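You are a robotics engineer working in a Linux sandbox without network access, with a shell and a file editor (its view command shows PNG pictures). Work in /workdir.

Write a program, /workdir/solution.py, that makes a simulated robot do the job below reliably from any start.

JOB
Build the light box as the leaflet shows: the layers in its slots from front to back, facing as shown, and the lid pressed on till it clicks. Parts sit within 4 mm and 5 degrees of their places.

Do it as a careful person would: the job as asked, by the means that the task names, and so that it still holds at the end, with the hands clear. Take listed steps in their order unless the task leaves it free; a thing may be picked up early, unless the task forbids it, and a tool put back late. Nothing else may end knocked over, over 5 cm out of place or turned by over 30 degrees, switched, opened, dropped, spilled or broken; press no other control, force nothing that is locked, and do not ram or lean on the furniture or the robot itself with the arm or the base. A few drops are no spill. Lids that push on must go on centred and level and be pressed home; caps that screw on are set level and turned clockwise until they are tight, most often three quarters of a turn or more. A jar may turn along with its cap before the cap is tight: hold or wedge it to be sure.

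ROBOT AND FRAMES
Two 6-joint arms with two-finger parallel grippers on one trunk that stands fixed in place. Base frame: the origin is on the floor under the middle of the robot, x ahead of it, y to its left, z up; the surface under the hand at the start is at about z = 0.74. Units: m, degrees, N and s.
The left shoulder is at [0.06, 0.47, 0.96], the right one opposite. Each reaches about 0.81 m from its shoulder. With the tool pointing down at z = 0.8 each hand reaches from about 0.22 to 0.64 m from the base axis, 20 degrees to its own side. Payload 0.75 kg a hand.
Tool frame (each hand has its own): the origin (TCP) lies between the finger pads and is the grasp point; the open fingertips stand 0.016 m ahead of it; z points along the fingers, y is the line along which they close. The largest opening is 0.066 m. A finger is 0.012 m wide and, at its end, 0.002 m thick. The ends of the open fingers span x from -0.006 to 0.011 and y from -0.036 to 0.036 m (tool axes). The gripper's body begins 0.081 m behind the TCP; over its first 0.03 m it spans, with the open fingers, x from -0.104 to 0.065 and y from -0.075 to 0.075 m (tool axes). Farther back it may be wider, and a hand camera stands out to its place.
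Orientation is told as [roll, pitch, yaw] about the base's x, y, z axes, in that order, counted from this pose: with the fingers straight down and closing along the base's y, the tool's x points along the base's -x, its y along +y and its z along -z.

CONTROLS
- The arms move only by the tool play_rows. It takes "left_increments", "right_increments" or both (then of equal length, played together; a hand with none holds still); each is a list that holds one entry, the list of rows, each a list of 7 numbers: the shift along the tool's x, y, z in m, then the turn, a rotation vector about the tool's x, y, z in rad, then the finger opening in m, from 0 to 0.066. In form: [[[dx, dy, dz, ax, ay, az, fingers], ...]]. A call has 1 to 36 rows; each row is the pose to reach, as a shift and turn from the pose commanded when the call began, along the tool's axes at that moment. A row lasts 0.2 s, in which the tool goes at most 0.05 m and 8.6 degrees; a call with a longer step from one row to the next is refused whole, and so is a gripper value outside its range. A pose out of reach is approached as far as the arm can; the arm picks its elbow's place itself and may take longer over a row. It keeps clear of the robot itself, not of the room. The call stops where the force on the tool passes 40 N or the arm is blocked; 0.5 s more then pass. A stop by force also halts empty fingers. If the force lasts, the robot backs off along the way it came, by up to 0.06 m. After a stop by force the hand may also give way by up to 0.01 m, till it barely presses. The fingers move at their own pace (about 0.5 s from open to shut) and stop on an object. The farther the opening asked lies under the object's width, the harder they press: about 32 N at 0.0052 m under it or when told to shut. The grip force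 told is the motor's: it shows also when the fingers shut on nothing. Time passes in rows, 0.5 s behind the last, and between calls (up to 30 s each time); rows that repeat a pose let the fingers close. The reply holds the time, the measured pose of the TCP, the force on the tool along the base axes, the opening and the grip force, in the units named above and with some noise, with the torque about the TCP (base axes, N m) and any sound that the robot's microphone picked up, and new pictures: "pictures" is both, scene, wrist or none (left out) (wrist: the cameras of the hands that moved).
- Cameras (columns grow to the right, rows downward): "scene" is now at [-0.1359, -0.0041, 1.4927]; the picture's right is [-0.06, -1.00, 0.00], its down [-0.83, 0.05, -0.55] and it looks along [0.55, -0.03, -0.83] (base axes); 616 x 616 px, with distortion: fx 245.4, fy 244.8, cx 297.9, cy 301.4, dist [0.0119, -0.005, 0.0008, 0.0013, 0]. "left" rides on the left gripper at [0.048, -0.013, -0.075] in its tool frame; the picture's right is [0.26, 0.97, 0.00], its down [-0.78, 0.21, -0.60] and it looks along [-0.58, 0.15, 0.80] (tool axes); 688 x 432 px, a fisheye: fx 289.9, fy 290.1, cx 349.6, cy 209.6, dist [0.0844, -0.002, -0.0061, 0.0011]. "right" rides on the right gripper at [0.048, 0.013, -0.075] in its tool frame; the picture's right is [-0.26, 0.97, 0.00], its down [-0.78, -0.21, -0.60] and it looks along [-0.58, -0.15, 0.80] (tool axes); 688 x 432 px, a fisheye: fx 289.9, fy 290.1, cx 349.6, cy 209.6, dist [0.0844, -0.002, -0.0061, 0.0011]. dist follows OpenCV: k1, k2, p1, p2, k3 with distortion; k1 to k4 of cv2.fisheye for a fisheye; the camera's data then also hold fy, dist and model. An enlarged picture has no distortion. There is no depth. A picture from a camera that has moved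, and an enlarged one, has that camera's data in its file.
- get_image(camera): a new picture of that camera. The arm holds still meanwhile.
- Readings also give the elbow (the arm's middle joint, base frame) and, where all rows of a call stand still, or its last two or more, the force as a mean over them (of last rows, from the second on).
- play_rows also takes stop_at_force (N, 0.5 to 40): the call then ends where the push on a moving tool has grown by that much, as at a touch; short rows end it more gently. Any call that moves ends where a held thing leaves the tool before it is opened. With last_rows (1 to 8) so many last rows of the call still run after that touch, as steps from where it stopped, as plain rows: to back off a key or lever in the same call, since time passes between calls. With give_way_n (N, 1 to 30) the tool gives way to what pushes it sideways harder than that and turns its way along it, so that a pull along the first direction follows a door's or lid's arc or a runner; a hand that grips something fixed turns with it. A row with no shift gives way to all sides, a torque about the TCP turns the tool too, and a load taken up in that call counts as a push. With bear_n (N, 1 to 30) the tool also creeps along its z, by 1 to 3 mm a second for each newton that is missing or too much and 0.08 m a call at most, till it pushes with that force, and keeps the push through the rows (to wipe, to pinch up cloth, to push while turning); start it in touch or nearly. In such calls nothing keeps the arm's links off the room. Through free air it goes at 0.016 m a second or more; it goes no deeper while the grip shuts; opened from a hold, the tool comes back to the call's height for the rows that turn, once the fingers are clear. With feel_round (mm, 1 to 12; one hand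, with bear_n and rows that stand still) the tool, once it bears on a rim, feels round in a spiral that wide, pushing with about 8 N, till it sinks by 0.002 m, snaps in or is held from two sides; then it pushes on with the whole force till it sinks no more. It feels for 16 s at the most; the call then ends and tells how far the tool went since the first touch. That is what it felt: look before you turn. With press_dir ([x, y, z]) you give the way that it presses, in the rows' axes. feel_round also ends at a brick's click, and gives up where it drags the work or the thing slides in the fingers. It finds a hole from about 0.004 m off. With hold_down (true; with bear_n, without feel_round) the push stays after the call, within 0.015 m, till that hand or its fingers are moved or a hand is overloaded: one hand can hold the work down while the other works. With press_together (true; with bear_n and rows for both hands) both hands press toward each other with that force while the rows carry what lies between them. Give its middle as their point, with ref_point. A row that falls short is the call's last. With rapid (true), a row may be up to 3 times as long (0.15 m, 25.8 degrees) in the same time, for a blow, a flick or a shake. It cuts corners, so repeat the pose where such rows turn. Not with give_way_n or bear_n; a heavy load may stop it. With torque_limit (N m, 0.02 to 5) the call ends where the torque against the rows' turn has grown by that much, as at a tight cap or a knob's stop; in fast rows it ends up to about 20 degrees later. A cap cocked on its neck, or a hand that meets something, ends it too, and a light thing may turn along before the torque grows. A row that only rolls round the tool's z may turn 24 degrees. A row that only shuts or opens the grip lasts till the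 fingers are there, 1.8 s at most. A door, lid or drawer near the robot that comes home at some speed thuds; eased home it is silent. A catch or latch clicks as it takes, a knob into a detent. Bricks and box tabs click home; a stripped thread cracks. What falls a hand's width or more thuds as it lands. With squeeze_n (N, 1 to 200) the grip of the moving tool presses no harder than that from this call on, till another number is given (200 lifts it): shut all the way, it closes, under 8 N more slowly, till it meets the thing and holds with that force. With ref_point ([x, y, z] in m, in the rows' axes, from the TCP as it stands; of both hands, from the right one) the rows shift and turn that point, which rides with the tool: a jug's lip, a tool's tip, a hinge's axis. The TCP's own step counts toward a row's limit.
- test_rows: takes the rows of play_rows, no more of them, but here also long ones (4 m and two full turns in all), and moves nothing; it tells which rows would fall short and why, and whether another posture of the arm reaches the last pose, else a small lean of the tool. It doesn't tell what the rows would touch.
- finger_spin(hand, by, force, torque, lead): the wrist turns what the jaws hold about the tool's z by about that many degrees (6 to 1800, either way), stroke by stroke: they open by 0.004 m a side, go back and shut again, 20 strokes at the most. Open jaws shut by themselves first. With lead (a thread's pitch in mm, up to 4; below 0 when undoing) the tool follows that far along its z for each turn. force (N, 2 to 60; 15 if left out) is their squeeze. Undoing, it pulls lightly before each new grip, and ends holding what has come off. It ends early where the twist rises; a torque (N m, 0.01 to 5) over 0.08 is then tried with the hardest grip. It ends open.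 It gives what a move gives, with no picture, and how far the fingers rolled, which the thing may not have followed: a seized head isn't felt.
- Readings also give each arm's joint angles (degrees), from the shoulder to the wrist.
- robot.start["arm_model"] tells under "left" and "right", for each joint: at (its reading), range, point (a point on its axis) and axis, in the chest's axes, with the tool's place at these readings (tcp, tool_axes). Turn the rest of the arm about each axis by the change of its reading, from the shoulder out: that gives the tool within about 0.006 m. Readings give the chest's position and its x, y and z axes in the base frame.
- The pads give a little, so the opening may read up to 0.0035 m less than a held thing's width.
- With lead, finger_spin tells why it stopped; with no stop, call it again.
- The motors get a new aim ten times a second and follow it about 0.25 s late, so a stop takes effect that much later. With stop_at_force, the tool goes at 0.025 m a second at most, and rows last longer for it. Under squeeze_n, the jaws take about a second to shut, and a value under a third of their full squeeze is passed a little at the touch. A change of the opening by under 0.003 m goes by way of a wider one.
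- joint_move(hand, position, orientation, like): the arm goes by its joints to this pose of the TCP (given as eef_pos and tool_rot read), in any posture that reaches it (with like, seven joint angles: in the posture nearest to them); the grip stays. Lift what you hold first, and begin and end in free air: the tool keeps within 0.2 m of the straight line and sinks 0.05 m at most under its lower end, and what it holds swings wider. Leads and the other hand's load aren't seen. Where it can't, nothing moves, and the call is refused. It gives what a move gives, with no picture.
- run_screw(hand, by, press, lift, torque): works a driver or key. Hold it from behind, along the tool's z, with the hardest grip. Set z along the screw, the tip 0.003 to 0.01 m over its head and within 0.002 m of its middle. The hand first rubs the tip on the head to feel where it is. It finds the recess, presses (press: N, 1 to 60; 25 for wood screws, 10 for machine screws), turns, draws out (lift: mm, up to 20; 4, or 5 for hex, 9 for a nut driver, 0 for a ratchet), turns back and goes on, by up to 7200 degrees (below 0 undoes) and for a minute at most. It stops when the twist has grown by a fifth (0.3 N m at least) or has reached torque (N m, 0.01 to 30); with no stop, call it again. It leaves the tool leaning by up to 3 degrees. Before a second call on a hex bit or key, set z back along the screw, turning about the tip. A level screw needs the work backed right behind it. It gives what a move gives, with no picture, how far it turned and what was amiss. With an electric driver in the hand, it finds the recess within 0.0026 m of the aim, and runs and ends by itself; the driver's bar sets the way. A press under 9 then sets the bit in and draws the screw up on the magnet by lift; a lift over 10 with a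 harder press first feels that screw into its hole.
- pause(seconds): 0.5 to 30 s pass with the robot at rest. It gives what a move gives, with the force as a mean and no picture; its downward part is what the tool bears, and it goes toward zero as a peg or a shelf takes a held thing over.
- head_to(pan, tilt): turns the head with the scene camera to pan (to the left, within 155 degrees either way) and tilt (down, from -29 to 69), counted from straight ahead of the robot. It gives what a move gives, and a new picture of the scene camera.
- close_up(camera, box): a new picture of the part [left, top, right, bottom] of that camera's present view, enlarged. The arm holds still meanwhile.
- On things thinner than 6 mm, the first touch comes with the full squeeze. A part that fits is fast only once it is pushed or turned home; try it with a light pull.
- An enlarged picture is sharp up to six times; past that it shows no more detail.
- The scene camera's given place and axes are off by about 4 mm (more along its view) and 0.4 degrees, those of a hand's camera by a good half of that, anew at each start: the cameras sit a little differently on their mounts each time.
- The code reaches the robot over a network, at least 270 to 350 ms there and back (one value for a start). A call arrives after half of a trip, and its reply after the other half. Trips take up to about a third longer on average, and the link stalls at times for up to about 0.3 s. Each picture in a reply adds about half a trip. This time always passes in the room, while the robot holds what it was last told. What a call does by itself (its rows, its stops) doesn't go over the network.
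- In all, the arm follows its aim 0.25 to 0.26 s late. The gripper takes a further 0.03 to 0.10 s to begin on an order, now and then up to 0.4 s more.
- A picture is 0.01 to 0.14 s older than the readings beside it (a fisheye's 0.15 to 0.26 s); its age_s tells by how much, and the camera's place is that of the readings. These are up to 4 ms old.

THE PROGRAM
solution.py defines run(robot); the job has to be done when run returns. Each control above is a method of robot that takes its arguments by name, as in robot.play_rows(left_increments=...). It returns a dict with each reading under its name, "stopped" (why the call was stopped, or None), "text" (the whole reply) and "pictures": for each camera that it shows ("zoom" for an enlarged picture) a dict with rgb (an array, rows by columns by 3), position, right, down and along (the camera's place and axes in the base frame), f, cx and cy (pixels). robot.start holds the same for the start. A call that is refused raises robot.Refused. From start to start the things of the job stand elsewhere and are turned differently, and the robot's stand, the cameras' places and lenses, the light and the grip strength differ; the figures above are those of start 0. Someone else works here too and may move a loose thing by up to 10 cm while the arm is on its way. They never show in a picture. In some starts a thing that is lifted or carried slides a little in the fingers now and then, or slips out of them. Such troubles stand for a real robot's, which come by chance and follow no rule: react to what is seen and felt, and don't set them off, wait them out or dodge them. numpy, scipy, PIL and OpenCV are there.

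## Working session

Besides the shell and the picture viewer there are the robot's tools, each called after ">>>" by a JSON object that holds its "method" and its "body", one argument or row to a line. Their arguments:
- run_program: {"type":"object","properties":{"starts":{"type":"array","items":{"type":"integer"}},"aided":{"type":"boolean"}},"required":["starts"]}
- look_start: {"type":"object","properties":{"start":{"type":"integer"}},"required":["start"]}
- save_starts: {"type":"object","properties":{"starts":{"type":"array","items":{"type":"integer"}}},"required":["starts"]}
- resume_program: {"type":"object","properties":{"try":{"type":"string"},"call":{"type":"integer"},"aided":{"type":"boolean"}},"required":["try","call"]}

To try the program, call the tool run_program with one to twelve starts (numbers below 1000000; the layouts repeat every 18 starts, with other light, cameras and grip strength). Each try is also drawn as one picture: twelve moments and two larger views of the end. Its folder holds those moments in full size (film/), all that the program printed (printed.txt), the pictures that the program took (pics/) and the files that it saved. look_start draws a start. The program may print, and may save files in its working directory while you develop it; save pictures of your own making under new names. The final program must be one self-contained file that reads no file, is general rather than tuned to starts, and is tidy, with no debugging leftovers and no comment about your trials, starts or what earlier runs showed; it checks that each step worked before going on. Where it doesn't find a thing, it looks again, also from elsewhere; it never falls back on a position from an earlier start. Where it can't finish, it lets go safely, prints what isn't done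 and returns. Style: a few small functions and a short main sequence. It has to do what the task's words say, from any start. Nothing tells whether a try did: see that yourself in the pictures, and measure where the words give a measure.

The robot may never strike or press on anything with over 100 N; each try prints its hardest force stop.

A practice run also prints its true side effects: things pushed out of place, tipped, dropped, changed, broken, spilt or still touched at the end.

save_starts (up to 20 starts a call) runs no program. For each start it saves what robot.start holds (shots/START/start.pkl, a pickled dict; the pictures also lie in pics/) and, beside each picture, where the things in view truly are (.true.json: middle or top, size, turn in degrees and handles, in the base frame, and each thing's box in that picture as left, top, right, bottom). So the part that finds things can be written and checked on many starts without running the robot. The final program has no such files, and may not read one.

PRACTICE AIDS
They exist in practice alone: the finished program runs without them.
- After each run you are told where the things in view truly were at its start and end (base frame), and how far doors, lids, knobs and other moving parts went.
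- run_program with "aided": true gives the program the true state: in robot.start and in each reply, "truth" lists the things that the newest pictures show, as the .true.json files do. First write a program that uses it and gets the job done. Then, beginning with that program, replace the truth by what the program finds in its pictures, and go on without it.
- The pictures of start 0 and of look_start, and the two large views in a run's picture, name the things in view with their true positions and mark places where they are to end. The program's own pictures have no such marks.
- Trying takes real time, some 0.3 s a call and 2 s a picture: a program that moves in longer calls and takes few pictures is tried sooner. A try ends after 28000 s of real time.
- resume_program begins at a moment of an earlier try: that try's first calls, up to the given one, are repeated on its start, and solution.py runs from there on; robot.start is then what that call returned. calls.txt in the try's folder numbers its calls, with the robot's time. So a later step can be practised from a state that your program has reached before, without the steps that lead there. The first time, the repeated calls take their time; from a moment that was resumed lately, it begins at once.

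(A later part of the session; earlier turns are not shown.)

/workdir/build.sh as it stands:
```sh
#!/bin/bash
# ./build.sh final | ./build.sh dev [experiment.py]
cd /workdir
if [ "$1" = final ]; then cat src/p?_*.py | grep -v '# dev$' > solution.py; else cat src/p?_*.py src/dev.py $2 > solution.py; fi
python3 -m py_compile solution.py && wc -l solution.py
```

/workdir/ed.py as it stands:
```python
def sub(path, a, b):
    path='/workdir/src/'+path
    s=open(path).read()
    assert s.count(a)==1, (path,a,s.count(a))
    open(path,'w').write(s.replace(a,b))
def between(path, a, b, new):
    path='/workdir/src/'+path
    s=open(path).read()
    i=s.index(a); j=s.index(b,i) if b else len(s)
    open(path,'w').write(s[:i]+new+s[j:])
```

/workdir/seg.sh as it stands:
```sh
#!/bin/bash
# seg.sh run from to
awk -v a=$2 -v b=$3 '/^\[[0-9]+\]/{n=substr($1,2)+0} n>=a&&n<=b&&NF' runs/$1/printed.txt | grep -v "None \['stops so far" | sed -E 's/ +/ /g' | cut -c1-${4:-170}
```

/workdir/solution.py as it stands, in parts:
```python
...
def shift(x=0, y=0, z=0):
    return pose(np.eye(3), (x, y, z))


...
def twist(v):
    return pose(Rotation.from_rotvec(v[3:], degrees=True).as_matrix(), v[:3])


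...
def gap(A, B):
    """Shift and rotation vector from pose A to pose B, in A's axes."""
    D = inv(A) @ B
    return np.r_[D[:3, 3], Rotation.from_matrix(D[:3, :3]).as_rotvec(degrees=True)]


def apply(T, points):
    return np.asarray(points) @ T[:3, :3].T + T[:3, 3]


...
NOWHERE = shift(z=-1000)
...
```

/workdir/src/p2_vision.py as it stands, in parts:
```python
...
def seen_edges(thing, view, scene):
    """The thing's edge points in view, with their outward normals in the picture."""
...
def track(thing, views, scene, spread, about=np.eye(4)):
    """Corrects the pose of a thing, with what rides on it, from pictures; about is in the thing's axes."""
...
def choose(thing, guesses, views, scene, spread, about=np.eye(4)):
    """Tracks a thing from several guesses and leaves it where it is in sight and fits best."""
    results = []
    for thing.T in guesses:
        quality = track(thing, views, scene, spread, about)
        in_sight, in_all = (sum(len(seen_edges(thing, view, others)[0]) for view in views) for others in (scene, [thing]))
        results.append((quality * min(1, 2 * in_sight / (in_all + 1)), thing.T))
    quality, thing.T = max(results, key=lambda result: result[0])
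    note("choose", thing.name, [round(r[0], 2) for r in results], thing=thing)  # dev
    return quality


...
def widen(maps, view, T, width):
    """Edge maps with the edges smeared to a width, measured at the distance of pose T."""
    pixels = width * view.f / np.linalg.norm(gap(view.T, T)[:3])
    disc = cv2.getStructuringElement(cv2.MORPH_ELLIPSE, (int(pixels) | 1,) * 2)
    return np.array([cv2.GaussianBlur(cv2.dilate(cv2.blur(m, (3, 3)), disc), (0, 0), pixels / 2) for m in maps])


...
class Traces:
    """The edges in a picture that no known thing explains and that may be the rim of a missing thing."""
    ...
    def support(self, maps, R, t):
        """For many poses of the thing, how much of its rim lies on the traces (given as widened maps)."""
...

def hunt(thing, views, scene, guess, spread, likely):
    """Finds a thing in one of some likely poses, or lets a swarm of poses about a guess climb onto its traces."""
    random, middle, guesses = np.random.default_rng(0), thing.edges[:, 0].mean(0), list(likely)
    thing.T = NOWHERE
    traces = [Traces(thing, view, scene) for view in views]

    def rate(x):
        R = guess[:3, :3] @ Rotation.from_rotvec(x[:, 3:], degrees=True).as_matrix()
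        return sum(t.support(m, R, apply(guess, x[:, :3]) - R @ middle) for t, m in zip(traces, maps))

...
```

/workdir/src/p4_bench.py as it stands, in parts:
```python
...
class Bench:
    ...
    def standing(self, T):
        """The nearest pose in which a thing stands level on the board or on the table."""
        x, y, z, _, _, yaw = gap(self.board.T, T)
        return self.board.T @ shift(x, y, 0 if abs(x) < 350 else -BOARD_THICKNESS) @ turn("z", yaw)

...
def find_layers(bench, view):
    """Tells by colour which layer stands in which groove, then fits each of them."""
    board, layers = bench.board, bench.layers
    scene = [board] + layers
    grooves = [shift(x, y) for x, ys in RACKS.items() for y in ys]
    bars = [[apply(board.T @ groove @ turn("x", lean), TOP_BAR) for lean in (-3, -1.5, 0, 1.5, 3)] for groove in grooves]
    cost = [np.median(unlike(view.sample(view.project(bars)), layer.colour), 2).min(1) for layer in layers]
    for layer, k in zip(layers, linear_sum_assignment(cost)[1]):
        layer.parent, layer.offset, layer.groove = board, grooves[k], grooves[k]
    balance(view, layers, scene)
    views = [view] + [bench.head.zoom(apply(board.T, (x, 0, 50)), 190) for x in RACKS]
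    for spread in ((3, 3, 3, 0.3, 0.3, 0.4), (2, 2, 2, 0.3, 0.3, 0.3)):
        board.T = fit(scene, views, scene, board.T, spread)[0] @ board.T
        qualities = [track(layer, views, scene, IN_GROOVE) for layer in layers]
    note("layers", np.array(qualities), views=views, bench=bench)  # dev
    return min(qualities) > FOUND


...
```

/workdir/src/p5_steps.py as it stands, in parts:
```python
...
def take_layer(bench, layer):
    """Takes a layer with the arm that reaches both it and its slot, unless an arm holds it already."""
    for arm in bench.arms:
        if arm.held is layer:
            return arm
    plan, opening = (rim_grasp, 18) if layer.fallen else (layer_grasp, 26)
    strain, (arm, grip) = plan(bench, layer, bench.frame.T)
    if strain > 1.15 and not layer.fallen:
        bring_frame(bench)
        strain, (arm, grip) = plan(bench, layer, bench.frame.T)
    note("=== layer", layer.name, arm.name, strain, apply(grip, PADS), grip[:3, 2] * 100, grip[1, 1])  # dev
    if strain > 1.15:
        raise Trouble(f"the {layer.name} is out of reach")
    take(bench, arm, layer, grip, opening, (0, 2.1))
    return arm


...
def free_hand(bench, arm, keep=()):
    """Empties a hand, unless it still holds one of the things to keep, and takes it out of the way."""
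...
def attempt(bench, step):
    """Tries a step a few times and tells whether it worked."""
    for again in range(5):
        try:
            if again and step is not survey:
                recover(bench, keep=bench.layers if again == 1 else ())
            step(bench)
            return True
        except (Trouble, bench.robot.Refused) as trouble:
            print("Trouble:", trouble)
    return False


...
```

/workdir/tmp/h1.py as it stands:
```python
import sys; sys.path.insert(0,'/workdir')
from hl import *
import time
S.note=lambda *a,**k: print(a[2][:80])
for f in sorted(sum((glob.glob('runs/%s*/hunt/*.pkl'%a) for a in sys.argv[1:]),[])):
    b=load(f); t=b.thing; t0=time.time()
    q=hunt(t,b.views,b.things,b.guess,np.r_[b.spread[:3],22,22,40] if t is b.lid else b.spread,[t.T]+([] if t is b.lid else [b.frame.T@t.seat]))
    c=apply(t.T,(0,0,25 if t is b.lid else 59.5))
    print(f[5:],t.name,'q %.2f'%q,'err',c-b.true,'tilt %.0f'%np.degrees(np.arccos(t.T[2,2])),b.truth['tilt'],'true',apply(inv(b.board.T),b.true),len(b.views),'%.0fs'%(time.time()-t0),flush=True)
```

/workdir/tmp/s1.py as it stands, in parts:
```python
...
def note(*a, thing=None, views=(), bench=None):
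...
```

```bash
cd /workdir && python3 - <<'EOF'
from ed import *
sub('p2_vision.py','''        in_sight, in_all = (sum(len(seen_edges(thing, view, others)[0]) for view in views) for others in (scene, [thing]))
        results.append((quality * min(1, 2 * in_sight / (in_all + 1)), thing.T))''','''        seen, in_all = (sum(len(seen_edges(thing, view, others)[0]) for view in views) for others in (scene, [thing]))
        results.append((quality * min(1, 2 * seen / (in_all + 1)), thing.T))''')
sub('p4_bench.py','for lean in (-3, -1.5, 0, 1.5, 3)] for groove in grooves]','for lean in leans] for groove in grooves]')
sub('p4_bench.py','''    scene = [board] + layers
''','''    scene, leans = [board] + layers, (-3, -1.5, 0, 1.5, 3)
''')
sub('p4_bench.py','x, y, z, _, _, yaw = gap(self.board.T, T)','x, y, *_, yaw = gap(self.board.T, T)')
between('p2_vision.py','def hunt(',None,'''def rate(traces, maps, guess, middle, x):
    """The support for a thing whose middle is shifted and turned from a guess by each row of x."""
    R = guess[:3, :3] @ Rotation.from_rotvec(x[:, 3:], degrees=True).as_matrix()
    return sum(trace.support(m, R, apply(guess, x[:, :3]) - R @ middle) for trace, m in zip(traces, maps))


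def climb(x, rating, width, count, limit):
    """Lets the best distinct rows of x take random steps uphill; gives them with their ratings."""
    random = np.random.default_rng(0)
    x = x[np.argsort(-rating(x))]
    x = x[np.sort(np.unique(x // (2 * width), axis=0, return_index=True)[1])[:count]]
    votes = rating(x)
    for _ in range(40):
        moved = np.clip(x + random.normal(size=x.shape) * random.uniform(0, 0.8 * width, (len(x), 1)), -limit, limit)
        new = rating(moved)
        x[new > votes], votes = moved[new > votes], np.maximum(new, votes)
    return x, votes


def hunt(thing, views, scene, guess, spread, likely):
    """Finds a thing in one of some likely poses, or lets a swarm of poses about a guess climb onto its traces."""
    middle, guesses, results = thing.edges[:, 0].mean(0), list(likely), []
    thing.T = NOWHERE
    traces = [Traces(thing, view, scene) for view in views]
    x = np.clip(np.random.default_rng(1).normal(size=(60000, 6)), -3, 3) * spread
    for width, count in ((16, 5000), (10, 2000), (6, 600), (4, 200)):
        maps = [widen(trace.maps, trace.view, guess, width) for trace in traces]
        rating = functools.partial(rate, traces, maps, guess, middle)
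        x, votes = climb(x, rating, width, count, 3 * spread)
    for _ in range(10):
        best = x[votes.argmax()]
        guesses.append(guess @ twist(best) @ shift(*-middle))
        votes[np.abs(x - best).max(1) < 8] = -1
    for thing.T in guesses:
        quality = track(thing, views, scene, (3, 3, 3, 3, 3, 3), shift(*middle))
        results.append((quality ** 3 * rating(gap(guess, thing.T @ shift(*middle))[None])[0], quality, thing.T))
    _, quality, thing.T = max(results, key=lambda result: result[0])
    note("hunt", thing.name, " ".join("%.2f/%.2f" % r[:2] for r in sorted(results, key=lambda r: -r[0])), thing=thing)  # dev
    return quality


''')
EOF
./build.sh dev; python3 tmp/h1.py 017_start109; ./build.sh final; python3 lint.py; grep -B3 -A3 "^# ------" solution.py | head -70; ./seg.sh 019_start126 378 402 150 | grep -v choose;  ./seg.sh 023_start158 28 40 150
```

```text
1448 solution.py
0.15/0.72 0.15/0.71 0.14/0.70 0.05/0.51 0.01/0.27 0.01/0.28 0.01/0.27 0.01/0.27 
017_start109/hunt/0135.pkl black layer q 0.72 err [ 0.8 -0.2  0.4] tilt 1 0 true [  33.7 -111.8   74.5] 5 28s
0.68/0.88 0.67/0.87 0.65/0.86 0.65/0.86 0.65/0.86 0.64/0.86 0.16/0.59 0.05/0.42 
017_start109/hunt/0240.pkl pink layer q 0.88 err [ 0.4  0.  -0.2] tilt 23 24 true [-202.1  -68.2   68.7] 7 35s
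1316 solution.py
dev 560     """The robot, with a note of whether any of its replies told of a click."""
unused local __init__ strength
    """A step did not work."""


# ---------------------------------------------------------------- poses

def pose(R, p):
    T = np.eye(4)
--
        self.T = T


# ---------------------------------------------------------------- shapes

NOWHERE = shift(z=-1000)

--
        self.swing = np.degrees(np.arctan2(self.tab, 58))


# ---------------------------------------------------------------- vision

class Camera(Body):
    def __init__(self, robot, name, parent=None):
--
    return quality


# ---------------------------------------------------------------- arms

class Listener:
    """The robot, with a note of whether any of its replies told of a click."""
--
        self.play([self.aim] * 2)


# ---------------------------------------------------------------- the bench and what is on it

STANDING = (4, 4, 0.7, 0.25, 0.25, 2.5)
UNMOVED = (0.8, 0.8, 0.5, 0.2, 0.2, 0.5)
--
    find_window(bench)


# ---------------------------------------------------------------- taking and setting down

def take(bench, arm, thing, grip, opening, widths):
    """Brings the open fingers over a thing, looks again, closes them on it and checks the hold."""
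--
    return min(rated, key=lambda entry: entry[0] ** 2 + entry[1] + 9 * (entry[0] > 1))[::2]


# ---------------------------------------------------------------- making room

def layer_grasp(bench, layer, frame_pose):
    """The strain and the (arm, grip) with which a layer is best taken to its slot."""
--
    raise Trouble("the frame did not get to the front of the board")


# ---------------------------------------------------------------- building

CORNERS = np.array([(-69, 0, 0), (69, 0, 0)])

--
        raise Trouble("the lid has clicked but does not seem to sit level")


# ---------------------------------------------------------------- the job

def put_back(bench, arm):
[379] settle 1 [0.7 0.4 0.4]
[380] took lid 24.6 [-0.7 -0.1 0.6 0. 0. -0. ] | est-true [ 1.7 -0.2 12.9] yaw 0.0 1.0 tilt 0
[382] !! width lid 24.6 0.1
Trouble: the lid slipped out of the fingers
[386] !! play_rows stopped in row 1 (right hand): the held thing left the tool; the commanded pose is now the measured one ['stopped in row 1 (right h
Trouble: the left arm was stopped: stopped in row 1 (right hand): the held thing left the tool; the commanded pose is now the measured one
[394] locate frame 0.6 [ 0.1 0.4 -0.4 -0. -0. -0. ] | est-true [ 1.3 -1.5 12.7] yaw -89.8 -90.0 tilt 0
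[396] sight right [0.62] [ -3.2 -1.4 -19.2 1.9 -2.2 -1. ] change [ 4.6 -4.9 -4.1 2.2 0.5 -1. ]
[398] sight right [0.8] [ -9.2 1.7 -16.8 -1.5 -1.7 0.7] change [-6. 3.1 2.6 -3.3 0.5 1.8]
[400] hunt lid 0.00/0.12 0.13/0.62 0.13/0.62 0.14/0.62 0.01/0.28 0.13/0.61 0.04/0.41 0.03/0.38 0.13/0.62 0.10/0.56 0.01/0.24 | est-true [ 2. -1.6 12.7
[400] fallen lid [424.6 -37.1 -8.4 0.6 -0.4 90. ]
[400] snapshot close_lid
[400] lid grasp right 0.48 [ 3. 0. 50. 0. 180. 0.]
[402] sight right [0.72] [ -1.6 -0.6 -14.5 -3.3 0.3 0.6] change [ 6.4 -4.1 0.6 -3. 2.9 0.8]
[33] settle 5 [0.1 0.4 0.5]
[34] took lid 24.9 [ 0. 0. -0.6 -0.3 0.1 0.3] | est-true [-6.4 -2.2 -1.1] yaw -91.2 -91.0 tilt 0
[36] !! play_rows stopped in row 6 (left hand): the held thing left the tool; the commanded pose is now the measured one ['stopped in row 6 (left hand
[36] !! width lid 24.9 0.1
Trouble: the left arm was stopped: stopped in row 6 (left hand): the held thing left the tool; the commanded pose is now the measured one
```

```bash
cd /workdir && python3 - <<'EOF'
from ed import *
sub('p5_steps.py','''    for arm in bench.arms:
        free_hand(bench, arm, keep)''','''    for arm in bench.arms:
        arm.aim_known = False
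        free_hand(bench, arm, keep)''')
sub('p5_steps.py','for again in range(5):','for again in range(6):')
EOF
./build.sh final; cp solution.py old/final_a.py
```

```text
1317 solution.py
```

>>> {"method": "run_program", "body": {
  "starts": [180,181,182,183,184,185,186,187,188,189,190,191]
}}

```text
start 180: the program ran to its end; ended at 717 s after 446 calls; force stops 0; side effects: none; picture: runs/024_start180/film.png
truly, at the start (base frame, m): oak light box frame middle [0.546, -0.026, 0.808], turned -100.0 degrees; clear front pane middle [0.426, 0.177, 0.807], turned -88.0 degrees; black card layer middle [0.512, -0.25, 0.807], turned -88.0 degrees; blue card layer middle [0.526, 0.18, 0.807], turned -88.0 degrees; purple card layer middle [0.413, -0.253, 0.807], turned -88.0 degrees; pink card layer middle [0.326, 0.175, 0.807], turned -88.0 degrees; orange card layer middle [0.476, 0.179, 0.807], turned -88.0 degrees; yellow card layer middle [0.462, -0.252, 0.807], turned -88.0 degrees; white diffuser sheet middle [0.362, -0.254, 0.807], turned -88.0 degrees; green lamp panel middle [0.375, 0.176, 0.808], turned -88.0 degrees; oak light box lid middle [0.331, -0.034, 0.773], turned -79.0 degrees; card layer board middle [0.43, -0.037, 0.751], turned -88.0 degrees
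truly, at the end (base frame, m): oak light box frame middle [0.357, -0.074, 0.808], turned -90.0 degrees; clear front pane middle [0.316, -0.073, 0.823], turned -90.0 degrees; black card layer middle [0.326, -0.073, 0.823], turned -90.0 degrees; blue card layer middle [0.336, -0.074, 0.823], turned -90.0 degrees; purple card layer middle [0.347, -0.073, 0.823], turned -90.0 degrees; pink card layer middle [0.357, -0.073, 0.823], turned -90.0 degrees; orange card layer middle [0.367, -0.075, 0.823], turned -90.0 degrees; green lamp panel middle [0.398, -0.075, 0.823], turned -90.0 degrees; oak light box lid middle [0.357, -0.074, 0.886], turned -90.0 degrees
The light box is built.

start 181: the program ran to its end; ended at 668 s after 406 calls; force stops 0; side effects: none; picture: runs/024_start181/film.png
truly, at the start (base frame, m): oak light box frame middle [0.492, 0.11, 0.808], turned -90.0 degrees; clear front pane middle [0.432, 0.325, 0.807], turned -90.0 degrees; black card layer middle [0.506, -0.105, 0.807], turned -90.0 degrees; blue card layer middle [0.532, 0.325, 0.807], turned -90.0 degrees; purple card layer middle [0.407, -0.105, 0.807], turned -90.0 degrees; pink card layer middle [0.332, 0.325, 0.807], turned -90.0 degrees; orange card layer middle [0.482, 0.325, 0.807], turned -90.0 degrees; yellow card layer middle [0.456, -0.105, 0.807], turned -90.0 degrees; white diffuser sheet middle [0.356, -0.105, 0.807], turned -90.0 degrees; green lamp panel middle [0.38, 0.325, 0.808], turned -90.0 degrees; oak light box lid middle [0.343, 0.11, 0.773], turned -90.0 degrees; card layer board middle [0.43, 0.11, 0.751], turned -90.0 degrees
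truly, at the end (base frame, m): oak light box frame middle [0.353, 0.082, 0.808], turned -89.0 degrees; clear front pane middle [0.311, 0.08, 0.823], turned -89.0 degrees; black card layer middle [0.322, 0.081, 0.823], turned -89.0 degrees; blue card layer middle [0.332, 0.081, 0.823], turned -89.0 degrees; purple card layer middle [0.342, 0.082, 0.823], turned -89.0 degrees; pink card layer middle [0.353, 0.081, 0.823], turned -89.0 degrees; orange card layer middle [0.363, 0.081, 0.823], turned -89.0 degrees; yellow card layer middle [0.373, 0.082, 0.823], turned -89.0 degrees; white diffuser sheet middle [0.383, 0.082, 0.823], turned -89.0 degrees; green lamp panel middle [0.394, 0.083, 0.823], turned -89.0 degrees; oak light box lid middle [0.353, 0.082, 0.886], turned -89.0 degrees
The light box is built.

start 182: the program ran to its end; ended at 670 s after 399 calls; force stops 0; side effects: none; picture: runs/024_start182/film.png
truly, at the start (base frame, m): oak light box frame middle [0.544, 0.096, 0.808], turned -68.0 degrees; clear front pane middle [0.431, 0.325, 0.807], turned -90.0 degrees; black card layer middle [0.506, -0.105, 0.807], turned -90.0 degrees; blue card layer middle [0.532, 0.325, 0.807], turned -90.0 degrees; purple card layer middle [0.407, -0.105, 0.807], turned -90.0 degrees; pink card layer middle [0.332, 0.325, 0.807], turned -90.0 degrees; orange card layer middle [0.482, 0.325, 0.807], turned -90.0 degrees; yellow card layer middle [0.456, -0.105, 0.807], turned -90.0 degrees; white diffuser sheet middle [0.356, -0.105, 0.807], turned -90.0 degrees; green lamp panel middle [0.38, 0.325, 0.808], turned -90.0 degrees; oak light box lid middle [0.343, 0.11, 0.773], turned -90.0 degrees; card layer board middle [0.43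, 0.11, 0.751], turned -90.0 degrees; light box leaflet middle [0.754, 0.198, 0.873], turned -87.0 degrees
truly, at the end (base frame, m): oak light box frame middle [0.354, 0.076, 0.808], turned -89.0 degrees; clear front pane middle [0.312, 0.076, 0.823], turned -89.0 degrees; black card layer middle [0.323, 0.076, 0.823], turned -89.0 degrees; blue card layer middle [0.334, 0.076, 0.823], turned -89.0 degrees; purple card layer middle [0.344, 0.076, 0.823], turned -89.0 degrees; pink card layer middle [0.353, 0.077, 0.823], turned -89.0 degrees; orange card layer middle [0.364, 0.075, 0.823], turned -89.0 degrees; yellow card layer middle [0.375, 0.077, 0.823], turned -89.0 degrees; white diffuser sheet middle [0.385, 0.078, 0.823], turned -89.0 degrees; green lamp panel middle [0.394, 0.077, 0.823], turned -89.0 degrees; oak light box lid middle [0.354, 0.076, 0.886], turned -89.0 degrees
The light box is built.

start 183: the program ran to its end; ended at 704 s after 417 calls; force stops 0; side effects: none; picture: runs/024_start183/film.png
truly, at the start (base frame, m): oak light box frame middle [0.52, -0.028, 0.808], turned -131.0 degrees; clear front pane middle [0.431, 0.175, 0.807], turned -90.0 degrees; black card layer middle [0.506, -0.255, 0.807], turned -90.0 degrees; blue card layer middle [0.532, 0.175, 0.807], turned -90.0 degrees; purple card layer middle [0.407, -0.255, 0.807], turned -90.0 degrees; pink card layer middle [0.332, 0.175, 0.807], turned -90.0 degrees; orange card layer middle [0.482, 0.175, 0.807], turned -90.0 degrees; yellow card layer middle [0.456, -0.255, 0.807], turned -90.0 degrees; white diffuser sheet middle [0.356, -0.255, 0.807], turned -90.0 degrees; green lamp panel middle [0.38, 0.175, 0.808], turned -90.0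 degrees; oak light box lid middle [0.343, -0.04, 0.773], turned -90.0 degrees; card layer board middle [0.43, -0.04, 0.751], turned -90.0 degrees; light box leaflet middle [0.748, -0.092, 0.873], turned -92.0 degrees
truly, at the end (base frame, m): oak light box frame middle [0.359, -0.014, 0.808], turned -89.0 degrees; clear front pane middle [0.317, -0.014, 0.823], turned -89.0 degrees; black card layer middle [0.327, -0.015, 0.823], turned -90.0 degrees; blue card layer middle [0.338, -0.014, 0.823], turned -89.0 degrees; purple card layer middle [0.348, -0.014, 0.823], turned -89.0 degrees; pink card layer middle [0.359, -0.014, 0.823], turned -90.0 degrees; orange card layer middle [0.37, -0.015, 0.823], turned -89.0 degrees; green lamp panel middle [0.398, -0.013, 0.823], turned -89.0 degrees; oak light box lid middle [0.359, -0.014, 0.886], turned -90.0 degrees
The light box is built.

start 184: the program ran to its end; ended at 691 s after 420 calls; force stops 0; side effects: none; picture: runs/024_start184/film.png
truly, at the start (base frame, m): oak light box frame middle [0.537, -0.035, 0.808], turned 96.0 degrees; clear front pane middle [0.431, 0.175, 0.807], turned -90.0 degrees; black card layer middle [0.506, -0.255, 0.807], turned -90.0 degrees; blue card layer middle [0.532, 0.175, 0.807], turned -90.0 degrees; purple card layer middle [0.407, -0.255, 0.807], turned -90.0 degrees; pink card layer middle [0.332, 0.175, 0.807], turned -90.0 degrees; orange card layer middle [0.482, 0.175, 0.807], turned -90.0 degrees; yellow card layer middle [0.456, -0.255, 0.807], turned -90.0 degrees; white diffuser sheet middle [0.356, -0.255, 0.807], turned -90.0 degrees; green lamp panel middle [0.38, 0.175, 0.808], turned -90.0 degrees; oak light box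 lid middle [0.352, -0.052, 0.773], turned 125.0 degrees; card layer board middle [0.43, -0.04, 0.751], turned -90.0 degrees; light box leaflet middle [0.73, -0.151, 0.873], turned -91.0 degrees
truly, at the end (base frame, m): oak light box frame middle [0.356, -0.066, 0.808], turned -81.0 degrees; clear front pane middle [0.315, -0.074, 0.823], turned -81.0 degrees; black card layer middle [0.325, -0.071, 0.823], turned -81.0 degrees; blue card layer middle [0.336, -0.07, 0.823], turned -81.0 degrees; purple card layer middle [0.345, -0.068, 0.823], turned -81.0 degrees; pink card layer middle [0.356, -0.067, 0.823], turned -81.0 degrees; orange card layer middle [0.366, -0.065, 0.823], turned -81.0 degrees; yellow card layer middle [0.376, -0.064, 0.823], turned -81.0 degrees; white diffuser sheet middle [0.386, -0.062, 0.823], turned -81.0 degrees; green lamp panel middle [0.395, -0.06, 0.823], turned -81.0 degrees; oak light box lid middle [0.356, -0.066, 0.886], turned 99.0 degrees
The light box is built.

start 185: the program ran to its end; ended at 694 s after 419 calls; force stops 0; side effects: none; picture: runs/024_start185/film.png
truly, at the start (base frame, m): oak light box frame middle [0.593, 0.062, 0.808], turned -92.0 degrees; clear front pane middle [0.485, 0.275, 0.807], turned -90.0 degrees; black card layer middle [0.561, -0.155, 0.807], turned -90.0 degrees; blue card layer middle [0.586, 0.275, 0.807], turned -90.0 degrees; purple card layer middle [0.462, -0.155, 0.807], turned -90.0 degrees; pink card layer middle [0.386, 0.274, 0.807], turned -90.0 degrees; orange card layer middle [0.536, 0.275, 0.807], turned -90.0 degrees; yellow card layer middle [0.511, -0.155, 0.807], turned -90.0 degrees; white diffuser sheet middle [0.411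, -0.155, 0.807], turned -90.0 degrees; green lamp panel middle [0.434, 0.275, 0.808], turned -90.0 degrees; oak light box lid middle [0.406, 0.054, 0.773], turned -152.0 degrees; card layer board middle [0.484, 0.06, 0.751], turned -90.0 degrees; light box leaflet middle [0.794, 0.116, 0.873], turned -91.0 degrees
truly, at the end (base frame, m): oak light box frame middle [0.405, 0.063, 0.808], turned -91.0 degrees; clear front pane middle [0.365, 0.063, 0.823], turned -91.0 degrees; black card layer middle [0.375, 0.064, 0.823], turned -91.0 degrees; blue card layer middle [0.384, 0.063, 0.823], turned -91.0 degrees; purple card layer middle [0.395, 0.063, 0.823], turned -91.0 degrees; pink card layer middle [0.405, 0.063, 0.823], turned -91.0 degrees; orange card layer middle [0.415, 0.063, 0.823], turned -91.0 degrees; yellow card layer middle [0.426, 0.062, 0.823], turned -91.0 degrees; white diffuser sheet middle [0.436, 0.062, 0.823], turned -91.0 degrees; green lamp panel middle [0.446, 0.063, 0.823], turned -91.0 degrees; oak light box lid middle [0.405, 0.063, 0.886], turned -91.0 degrees
The light box is built.

start 186: the program ran to its end; ended at 683 s after 422 calls; force stops 0; side effects: none; picture: runs/024_start186/film.png
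truly, at the start (base frame, m): oak light box frame middle [0.492, 0.06, 0.808], turned -90.0 degrees; clear front pane middle [0.432, 0.275, 0.807], turned -90.0 degrees; black card layer middle [0.506, -0.155, 0.807], turned -90.0 degrees; blue card layer middle [0.532, 0.275, 0.807], turned -90.0 degrees; purple card layer middle [0.407, -0.155, 0.807], turned -90.0 degrees; pink card layer middle [0.332, 0.275, 0.807], turned -90.0 degrees; orange card layer middle [0.482, 0.275, 0.807], turned -90.0 degrees; yellow card layer middle [0.456, -0.155, 0.807], turned -90.0 degrees; white diffuser sheet middle [0.356, -0.155, 0.807], turned -90.0 degrees; green lamp panel middle [0.38, 0.275, 0.808], turned -90.0 degrees; oak light box lid middle [0.343, 0.06, 0.773], turned -90.0 degrees; card layer board middle [0.43, 0.06, 0.751], turned -90.0 degrees
truly, at the end (base frame, m): oak light box frame middle [0.367, 0.034, 0.808], turned -99.0 degrees; clear front pane middle [0.326, 0.04, 0.823], turned -99.0 degrees; black card layer middle [0.336, 0.039, 0.823], turned -99.0 degrees; blue card layer middle [0.346, 0.036, 0.823], turned -99.0 degrees; purple card layer middle [0.357, 0.035, 0.823], turned -99.0 degrees; pink card layer middle [0.367, 0.033, 0.823], turned -99.0 degrees; orange card layer middle [0.377, 0.031, 0.823], turned -99.0 degrees; yellow card layer middle [0.387, 0.03, 0.823], turned -99.0 degrees; white diffuser sheet middle [0.397, 0.029, 0.823], turned -99.0 degrees; green lamp panel middle [0.408, 0.027, 0.823], turned -99.0 degrees; oak light box lid middle [0.367, 0.034, 0.886], turned -99.0 degrees
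The light box is built.

start 187: the program ran to its end; ended at 728 s after 457 calls; force stops 0; side effects: none; picture: runs/024_start187/film.png
truly, at the start (base frame, m): oak light box frame middle [0.572, 0.066, 0.808], turned 97.0 degrees; clear front pane middle [0.481, 0.275, 0.807], turned -90.0 degrees; black card layer middle [0.556, -0.155, 0.807], turned -90.0 degrees; blue card layer middle [0.582, 0.275, 0.807], turned -90.0 degrees; purple card layer middle [0.457, -0.155, 0.807], turned -90.0 degrees; pink card layer middle [0.382, 0.275, 0.807], turned -90.0 degrees; orange card layer middle [0.532, 0.275, 0.807], turned -90.0 degrees; yellow card layer middle [0.506, -0.155, 0.807], turned -90.0 degrees; white diffuser sheet middle [0.406, -0.155, 0.807], turned -90.0 degrees; green lamp panel middle [0.43, 0.275, 0.808], turned -90.0 degrees; oak light box lid middle [0.393, 0.06, 0.773], turned -90.0 degrees; card layer board middle [0.48, 0.06, 0.751], turned -90.0 degrees
truly, at the end (base frame, m): oak light box frame middle [0.404, 0.07, 0.808], turned -90.0 degrees; clear front pane middle [0.364, 0.069, 0.823], turned -90.0 degrees; black card layer middle [0.373, 0.07, 0.823], turned -91.0 degrees; blue card layer middle [0.383, 0.069, 0.823], turned -90.0 degrees; purple card layer middle [0.394, 0.069, 0.823], turned -90.0 degrees; pink card layer middle [0.405, 0.069, 0.823], turned -90.0 degrees; orange card layer middle [0.414, 0.069, 0.823], turned -90.0 degrees; yellow card layer middle [0.425, 0.07, 0.823], turned -90.0 degrees; white diffuser sheet middle [0.435, 0.07, 0.823], turned -91.0 degrees; green lamp panel middle [0.444, 0.069, 0.823], turned -91.0 degrees; oak light box lid middle [0.404,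 0.07, 0.886], turned -90.0 degrees
Trouble: the lid has been moved
The light box is built.

start 188: the program ran to its end; ended at 650 s after 397 calls; force stops 0; side effects: none; picture: runs/024_start188/film.png
truly, at the start (base frame, m): oak light box frame middle [0.542, 0.16, 0.808], turned -90.0 degrees; clear front pane middle [0.481, 0.375, 0.807], turned -90.0 degrees; black card layer middle [0.556, -0.055, 0.807], turned -90.0 degrees; blue card layer middle [0.581, 0.375, 0.807], turned -90.0 degrees; purple card layer middle [0.457, -0.055, 0.807], turned -90.0 degrees; pink card layer middle [0.382, 0.375, 0.807], turned -90.0 degrees; orange card layer middle [0.532, 0.375, 0.807], turned -90.0 degrees; yellow card layer middle [0.507, -0.055, 0.807], turned -90.0 degrees; white diffuser sheet middle [0.406, -0.055, 0.807], turned -90.0 degrees; green lamp panel middle [0.43, 0.375, 0.808], turned -90.0 degrees; oak light box lid middle [0.393, 0.16, 0.773], turned -90.0 degrees; card layer board middle [0.48, 0.16, 0.751], turned -90.0 degrees
truly, at the end (base frame, m): oak light box frame middle [0.406, 0.129, 0.808], turned -89.0 degrees; clear front pane middle [0.364, 0.128, 0.823], turned -89.0 degrees; black card layer middle [0.374, 0.129, 0.823], turned -89.0 degrees; blue card layer middle [0.385, 0.129, 0.823], turned -89.0 degrees; purple card layer middle [0.395, 0.13, 0.823], turned -89.0 degrees; pink card layer middle [0.406, 0.129, 0.823], turned -89.0 degrees; orange card layer middle [0.416, 0.129, 0.823], turned -89.0 degrees; yellow card layer middle [0.426, 0.13, 0.823], turned -89.0 degrees; white diffuser sheet middle [0.437, 0.13, 0.823], turned -89.0 degrees; green lamp panel middle [0.446, 0.13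, 0.823], turned -89.0 degrees; oak light box lid middle [0.406, 0.129, 0.886], turned -88.0 degrees
The light box is built.

start 189: the program ran to its end; ended at 779 s after 444 calls; force stops 0; side effects: none; picture: runs/024_start189/film.png
truly, at the start (base frame, m): oak light box frame middle [0.492, 0.06, 0.808], turned -90.0 degrees; clear front pane middle [0.432, 0.275, 0.807], turned -90.0 degrees; black card layer middle [0.506, -0.155, 0.807], turned -90.0 degrees; blue card layer middle [0.532, 0.275, 0.807], turned -90.0 degrees; purple card layer middle [0.407, -0.155, 0.807], turned -90.0 degrees; pink card layer middle [0.332, 0.275, 0.807], turned -90.0 degrees; orange card layer middle [0.482, 0.275, 0.807], turned -90.0 degrees; yellow card layer middle [0.456, -0.155, 0.807], turned -90.0 degrees; white diffuser sheet middle [0.356, -0.155, 0.807], turned -90.0 degrees; green lamp panel middle [0.38, 0.275, 0.808], turned -90.0 degrees; oak light box lid middle [0.343, 0.06, 0.773], turned -90.0 degrees; card layer board middle [0.43, 0.06, 0.751], turned -90.0 degrees
truly, at the end (base frame, m): oak light box frame middle [0.35, 0.03, 0.808], turned -89.0 degrees; clear front pane middle [0.309, 0.028, 0.823], turned -89.0 degrees; black card layer middle [0.319, 0.029, 0.823], turned -89.0 degrees; blue card layer middle [0.329, 0.03, 0.823], turned -89.0 degrees; purple card layer middle [0.339, 0.03, 0.823], turned -89.0 degrees; pink card layer middle [0.35, 0.03, 0.823], turned -89.0 degrees; orange card layer middle [0.36, 0.031, 0.823], turned -89.0 degrees; yellow card layer middle [0.37, 0.03, 0.823], turned -89.0 degrees; white diffuser sheet middle [0.38, 0.03, 0.823], turned -89.0 degrees; green lamp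 panel middle [0.39, 0.03, 0.823], turned -89.0 degrees; oak light box lid middle [0.35, 0.03, 0.886], turned -89.0 degrees
Trouble: the left arm was stopped: stopped in row 6 (left hand): the held thing left the tool; the commanded pose is now the measured one
The light box is built.

start 190: the program ran to its end; ended at 701 s after 428 calls; force stops 0; side effects: none; picture: runs/024_start190/film.png
truly, at the start (base frame, m): oak light box frame middle [0.52, 0.001, 0.808], turned -10.0 degrees; clear front pane middle [0.431, 0.275, 0.807], turned -90.0 degrees; black card layer middle [0.506, -0.155, 0.807], turned -90.0 degrees; blue card layer middle [0.532, 0.275, 0.807], turned -90.0 degrees; purple card layer middle [0.407, -0.155, 0.807], turned -90.0 degrees; pink card layer middle [0.332, 0.275, 0.807], turned -90.0 degrees; orange card layer middle [0.482, 0.275, 0.807], turned -90.0 degrees; yellow card layer middle [0.456, -0.155, 0.807], turned -90.0 degrees; white diffuser sheet middle [0.356, -0.155, 0.807], turned -90.0 degrees; green lamp panel middle [0.38, 0.275, 0.808], turned -90.0 degrees; oak light box lid middle [0.343, 0.06, 0.773], turned -90.0 degrees; card layer board middle [0.43, 0.06, 0.751], turned -90.0 degrees
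truly, at the end (base frame, m): oak light box frame middle [0.356, 0.034, 0.808], turned -89.0 degrees; clear front pane middle [0.314, 0.034, 0.823], turned -89.0 degrees; black card layer middle [0.325, 0.033, 0.823], turned -89.0 degrees; blue card layer middle [0.335, 0.034, 0.823], turned -89.0 degrees; purple card layer middle [0.345, 0.033, 0.823], turned -89.0 degrees; pink card layer middle [0.356, 0.034, 0.823], turned -89.0 degrees; orange card layer middle [0.367, 0.033, 0.823], turned -89.0 degrees; white diffuser sheet middle [0.386, 0.034, 0.823], turned -89.0 degrees; green lamp panel middle [0.396, 0.035, 0.823], turned -89.0 degrees; oak light box lid middle [0.356, 0.034, 0.886], turned -89.0 degrees
The light box is built.

start 191: the program ran to its end; ended at 706 s after 428 calls; force stops 0; side effects: none; picture: runs/024_start191/film.png
truly, at the start (base frame, m): oak light box frame middle [0.542, 0.11, 0.808], turned -90.0 degrees; clear front pane middle [0.481, 0.325, 0.807], turned -90.0 degrees; black card layer middle [0.556, -0.105, 0.807], turned -90.0 degrees; blue card layer middle [0.581, 0.325, 0.807], turned -90.0 degrees; purple card layer middle [0.457, -0.105, 0.807], turned -90.0 degrees; pink card layer middle [0.382, 0.325, 0.807], turned -90.0 degrees; orange card layer middle [0.532, 0.325, 0.807], turned -90.0 degrees; yellow card layer middle [0.507, -0.105, 0.807], turned -90.0 degrees; white diffuser sheet middle [0.406, -0.105, 0.807], turned -90.0 degrees; green lamp panel middle [0.43, 0.325, 0.808], turned -90.0 degrees; oak light box lid middle [0.393, 0.11, 0.773], turned -90.0 degrees; card layer board middle [0.48, 0.11, 0.751], turned -90.0 degrees
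truly, at the end (base frame, m): oak light box frame middle [0.41, 0.091, 0.808], turned -100.0 degrees; clear front pane middle [0.368, 0.099, 0.823], turned -100.0 degrees; black card layer middle [0.379, 0.097, 0.823], turned -100.0 degrees; blue card layer middle [0.389, 0.095, 0.823], turned -100.0 degrees; purple card layer middle [0.399, 0.093, 0.823], turned -100.0 degrees; pink card layer middle [0.409, 0.091, 0.823], turned -100.0 degrees; orange card layer middle [0.419, 0.089, 0.823], turned -100.0 degrees; yellow card layer middle [0.43, 0.088, 0.823], turned -100.0 degrees; white diffuser sheet middle [0.44, 0.085, 0.823], turned -100.0 degrees; green lamp panel middle [0.45, 0.083, 0.823], turned -100.0 degrees; oak light box lid middle [0.41, 0.091, 0.886], turned -100.0 degrees
Trouble: the lid has been moved
The light box is built.
```

```bash
cd /workdir && cmp solution.py old/final_a.py && echo same && wc -l solution.py && ls runs/024_start189 && cat runs/024_start189/printed.txt | tail -30 && grep -n -i "left the\|stopped" runs/024_start189/calls.txt | head
```

```text
same
1317 solution.py
calls.txt
film
film.png
pics
printed.txt
solution.py
Trouble: the left arm was stopped: stopped in row 6 (left hand): the held thing left the tool; the commanded pose is now the measured one
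The light box is built.
```

```bash
cd /workdir && ls runs | tail -30; ls runs/024_start180; ls runs/024_start180/film
```

```text
019_start129
019_start130
019_start132
019_start135
019_start137
019_start140
020_start132
021_start132
022_start144
022_start146
022_start152
022_start155
023_start158
023_start160
023_start163
023_start165
023_start170
023_start173
024_start180
024_start181
024_start182
024_start183
024_start184
024_start185
024_start186
024_start187
024_start188
024_start189
024_start190
024_start191
calls.txt
film
film.png
pics
printed.txt
solution.py
00_0s.png
01_26s.png
02_68s.png
03_92s.png
04_124s.png
05_177s.png
06_226s.png
07_316s.png
08_394s.png
09_488s.png
10_679s.png
11_717s.png
```

View /workdir/runs/024_start180/film.png

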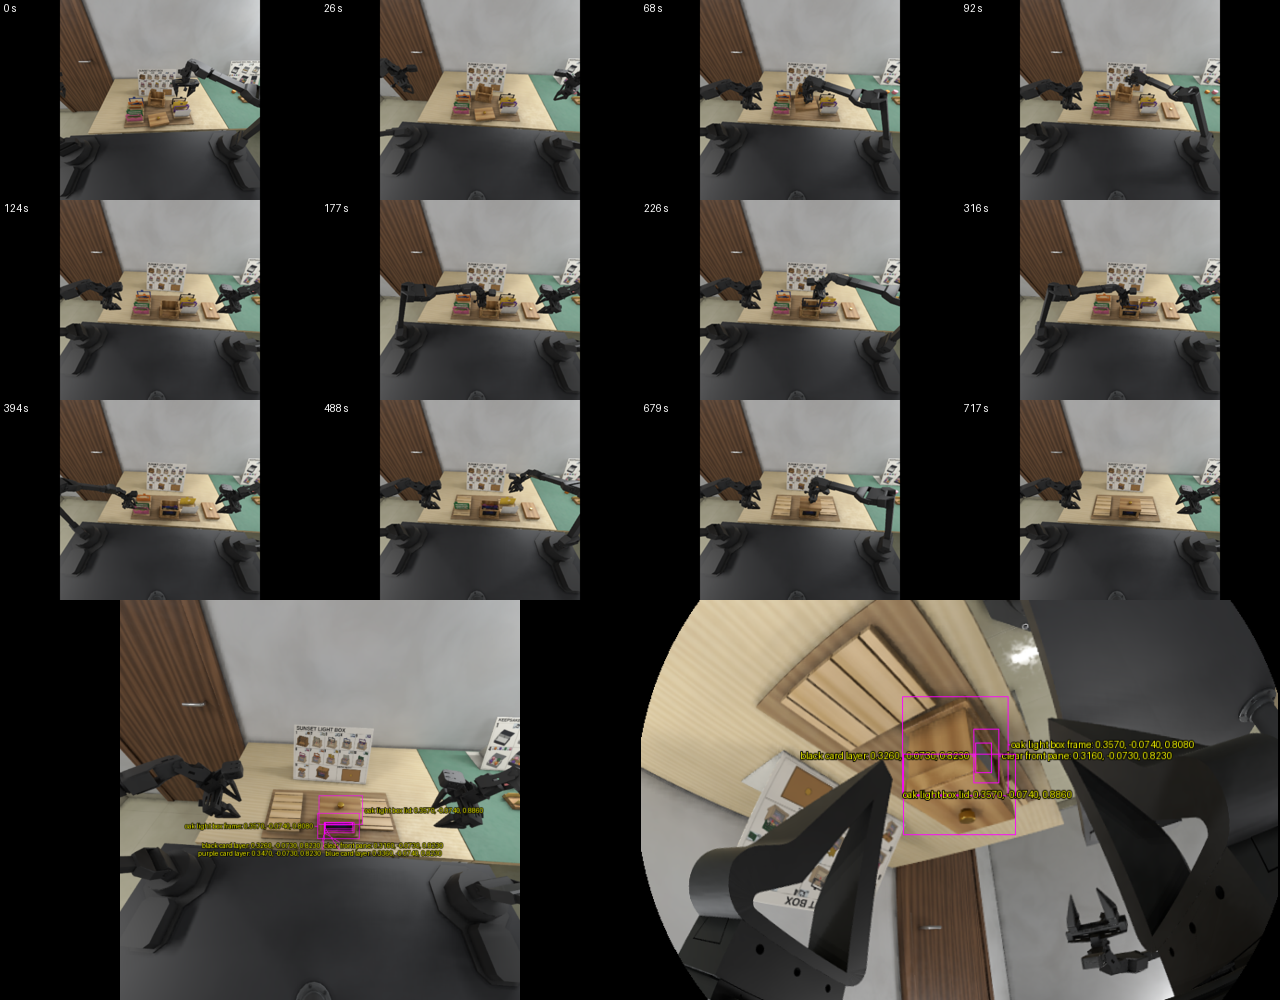

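View /workdir/runs/024_start189/film.png

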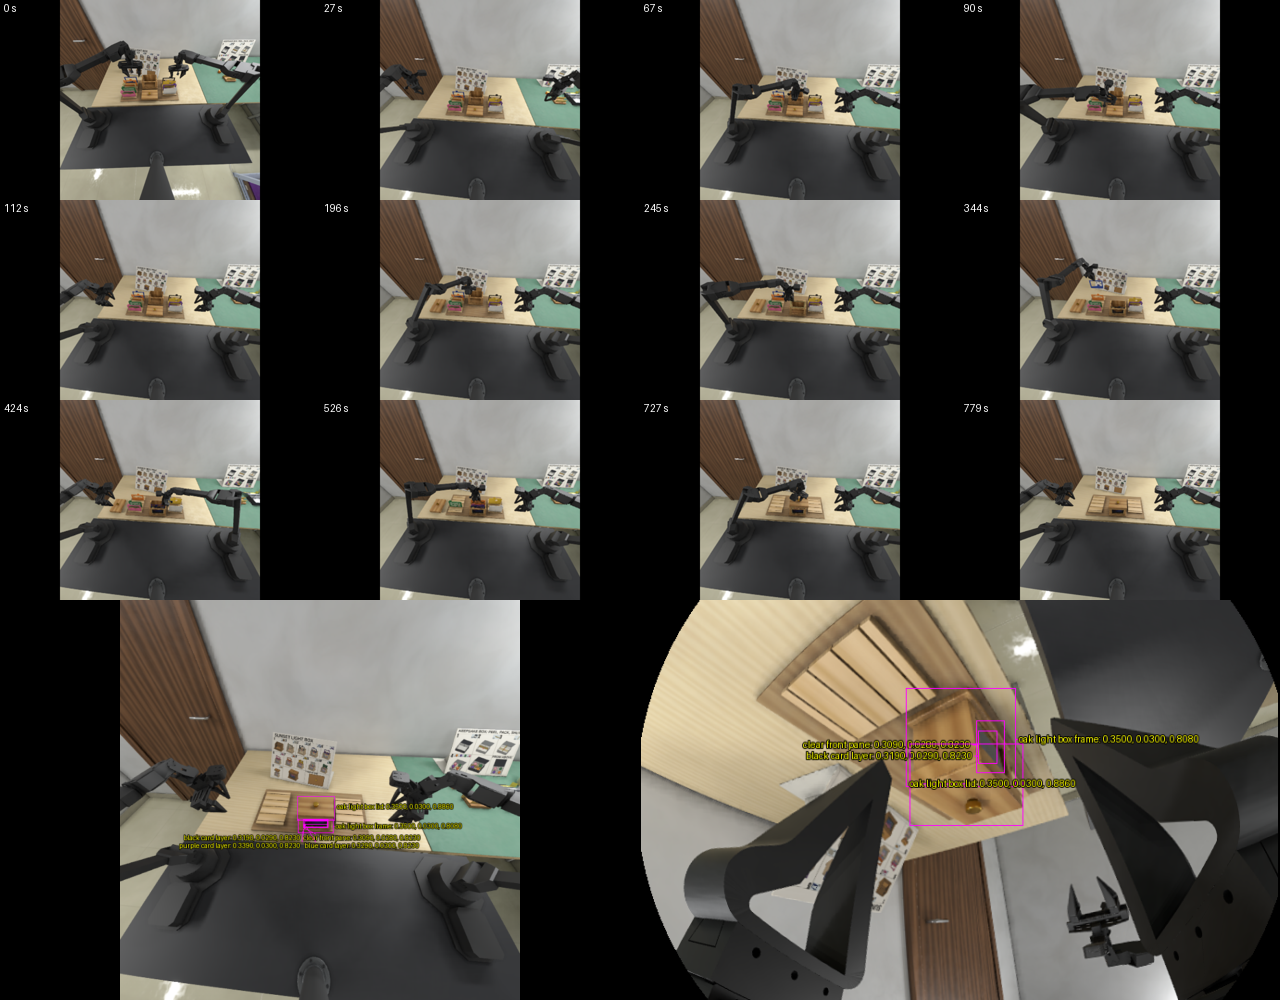

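```bash
cd /workdir && wc -l runs/024_start189/calls.txt && tail -70 runs/024_start189/calls.txt | cut -c1-200
```

```text
444 runs/024_start189/calls.txt
375 668.5 s play_rows
376 668.8 s close_up
377 669.4 s close_up
378 674.2 s play_rows
379 675.5 s play_rows
380 676.0 s close_up
381 676.5 s close_up
382 679.5 s play_rows
383 680.8 s play_rows
384 682.8 s play_rows
385 683.1 s close_up
386 683.7 s close_up
387 686.3 s play_rows
388 688.2 s play_rows
389 690.1 s play_rows
390 692.0 s play_rows
391 693.4 s play_rows
392 695.6 s play_rows
393 695.9 s close_up
394 696.4 s close_up
395 698.6 s play_rows
396 703.5 s play_rows
397 703.8 s close_up
398 707.8 s play_rows
399 708.2 s close_up
400 708.9 s close_up
401 712.3 s play_rows
402 712.7 s close_up
403 713.3 s close_up
404 715.0 s play_rows
405 716.7 s play_rows
406 718.2 s play_rows
407 720.3 s play_rows
408 722.3 s play_rows
409 727.4 s play_rows
410 727.8 s close_up
411 728.3 s close_up
412 729.1 s close_up
413 731.8 s close_up
414 735.1 s play_rows
415 736.5 s play_rows
416 737.5 s play_rows
417 739.6 s play_rows
418 740.8 s play_rows
419 741.2 s close_up
420 741.7 s close_up
421 744.2 s play_rows
422 745.6 s play_rows
423 746.6 s play_rows
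424 747.7 s play_rows
425 748.8 s play_rows
426 749.9 s play_rows
427 751.0 s play_rows
428 752.0 s play_rows
429 753.2 s play_rows
430 755.1 s play_rows
431 756.6 s play_rows
432 756.9 s close_up
433 757.5 s close_up
434 761.0 s play_rows
435 763.5 s play_rows
436 765.0 s play_rows
437 767.1 s play_rows
438 768.4 s play_rows
439 769.5 s joint_move
440 775.2 s play_rows
441 775.5 s close_up
442 776.0 s close_up
443 777.9 s play_rows
444 779.1 s play_rows
```

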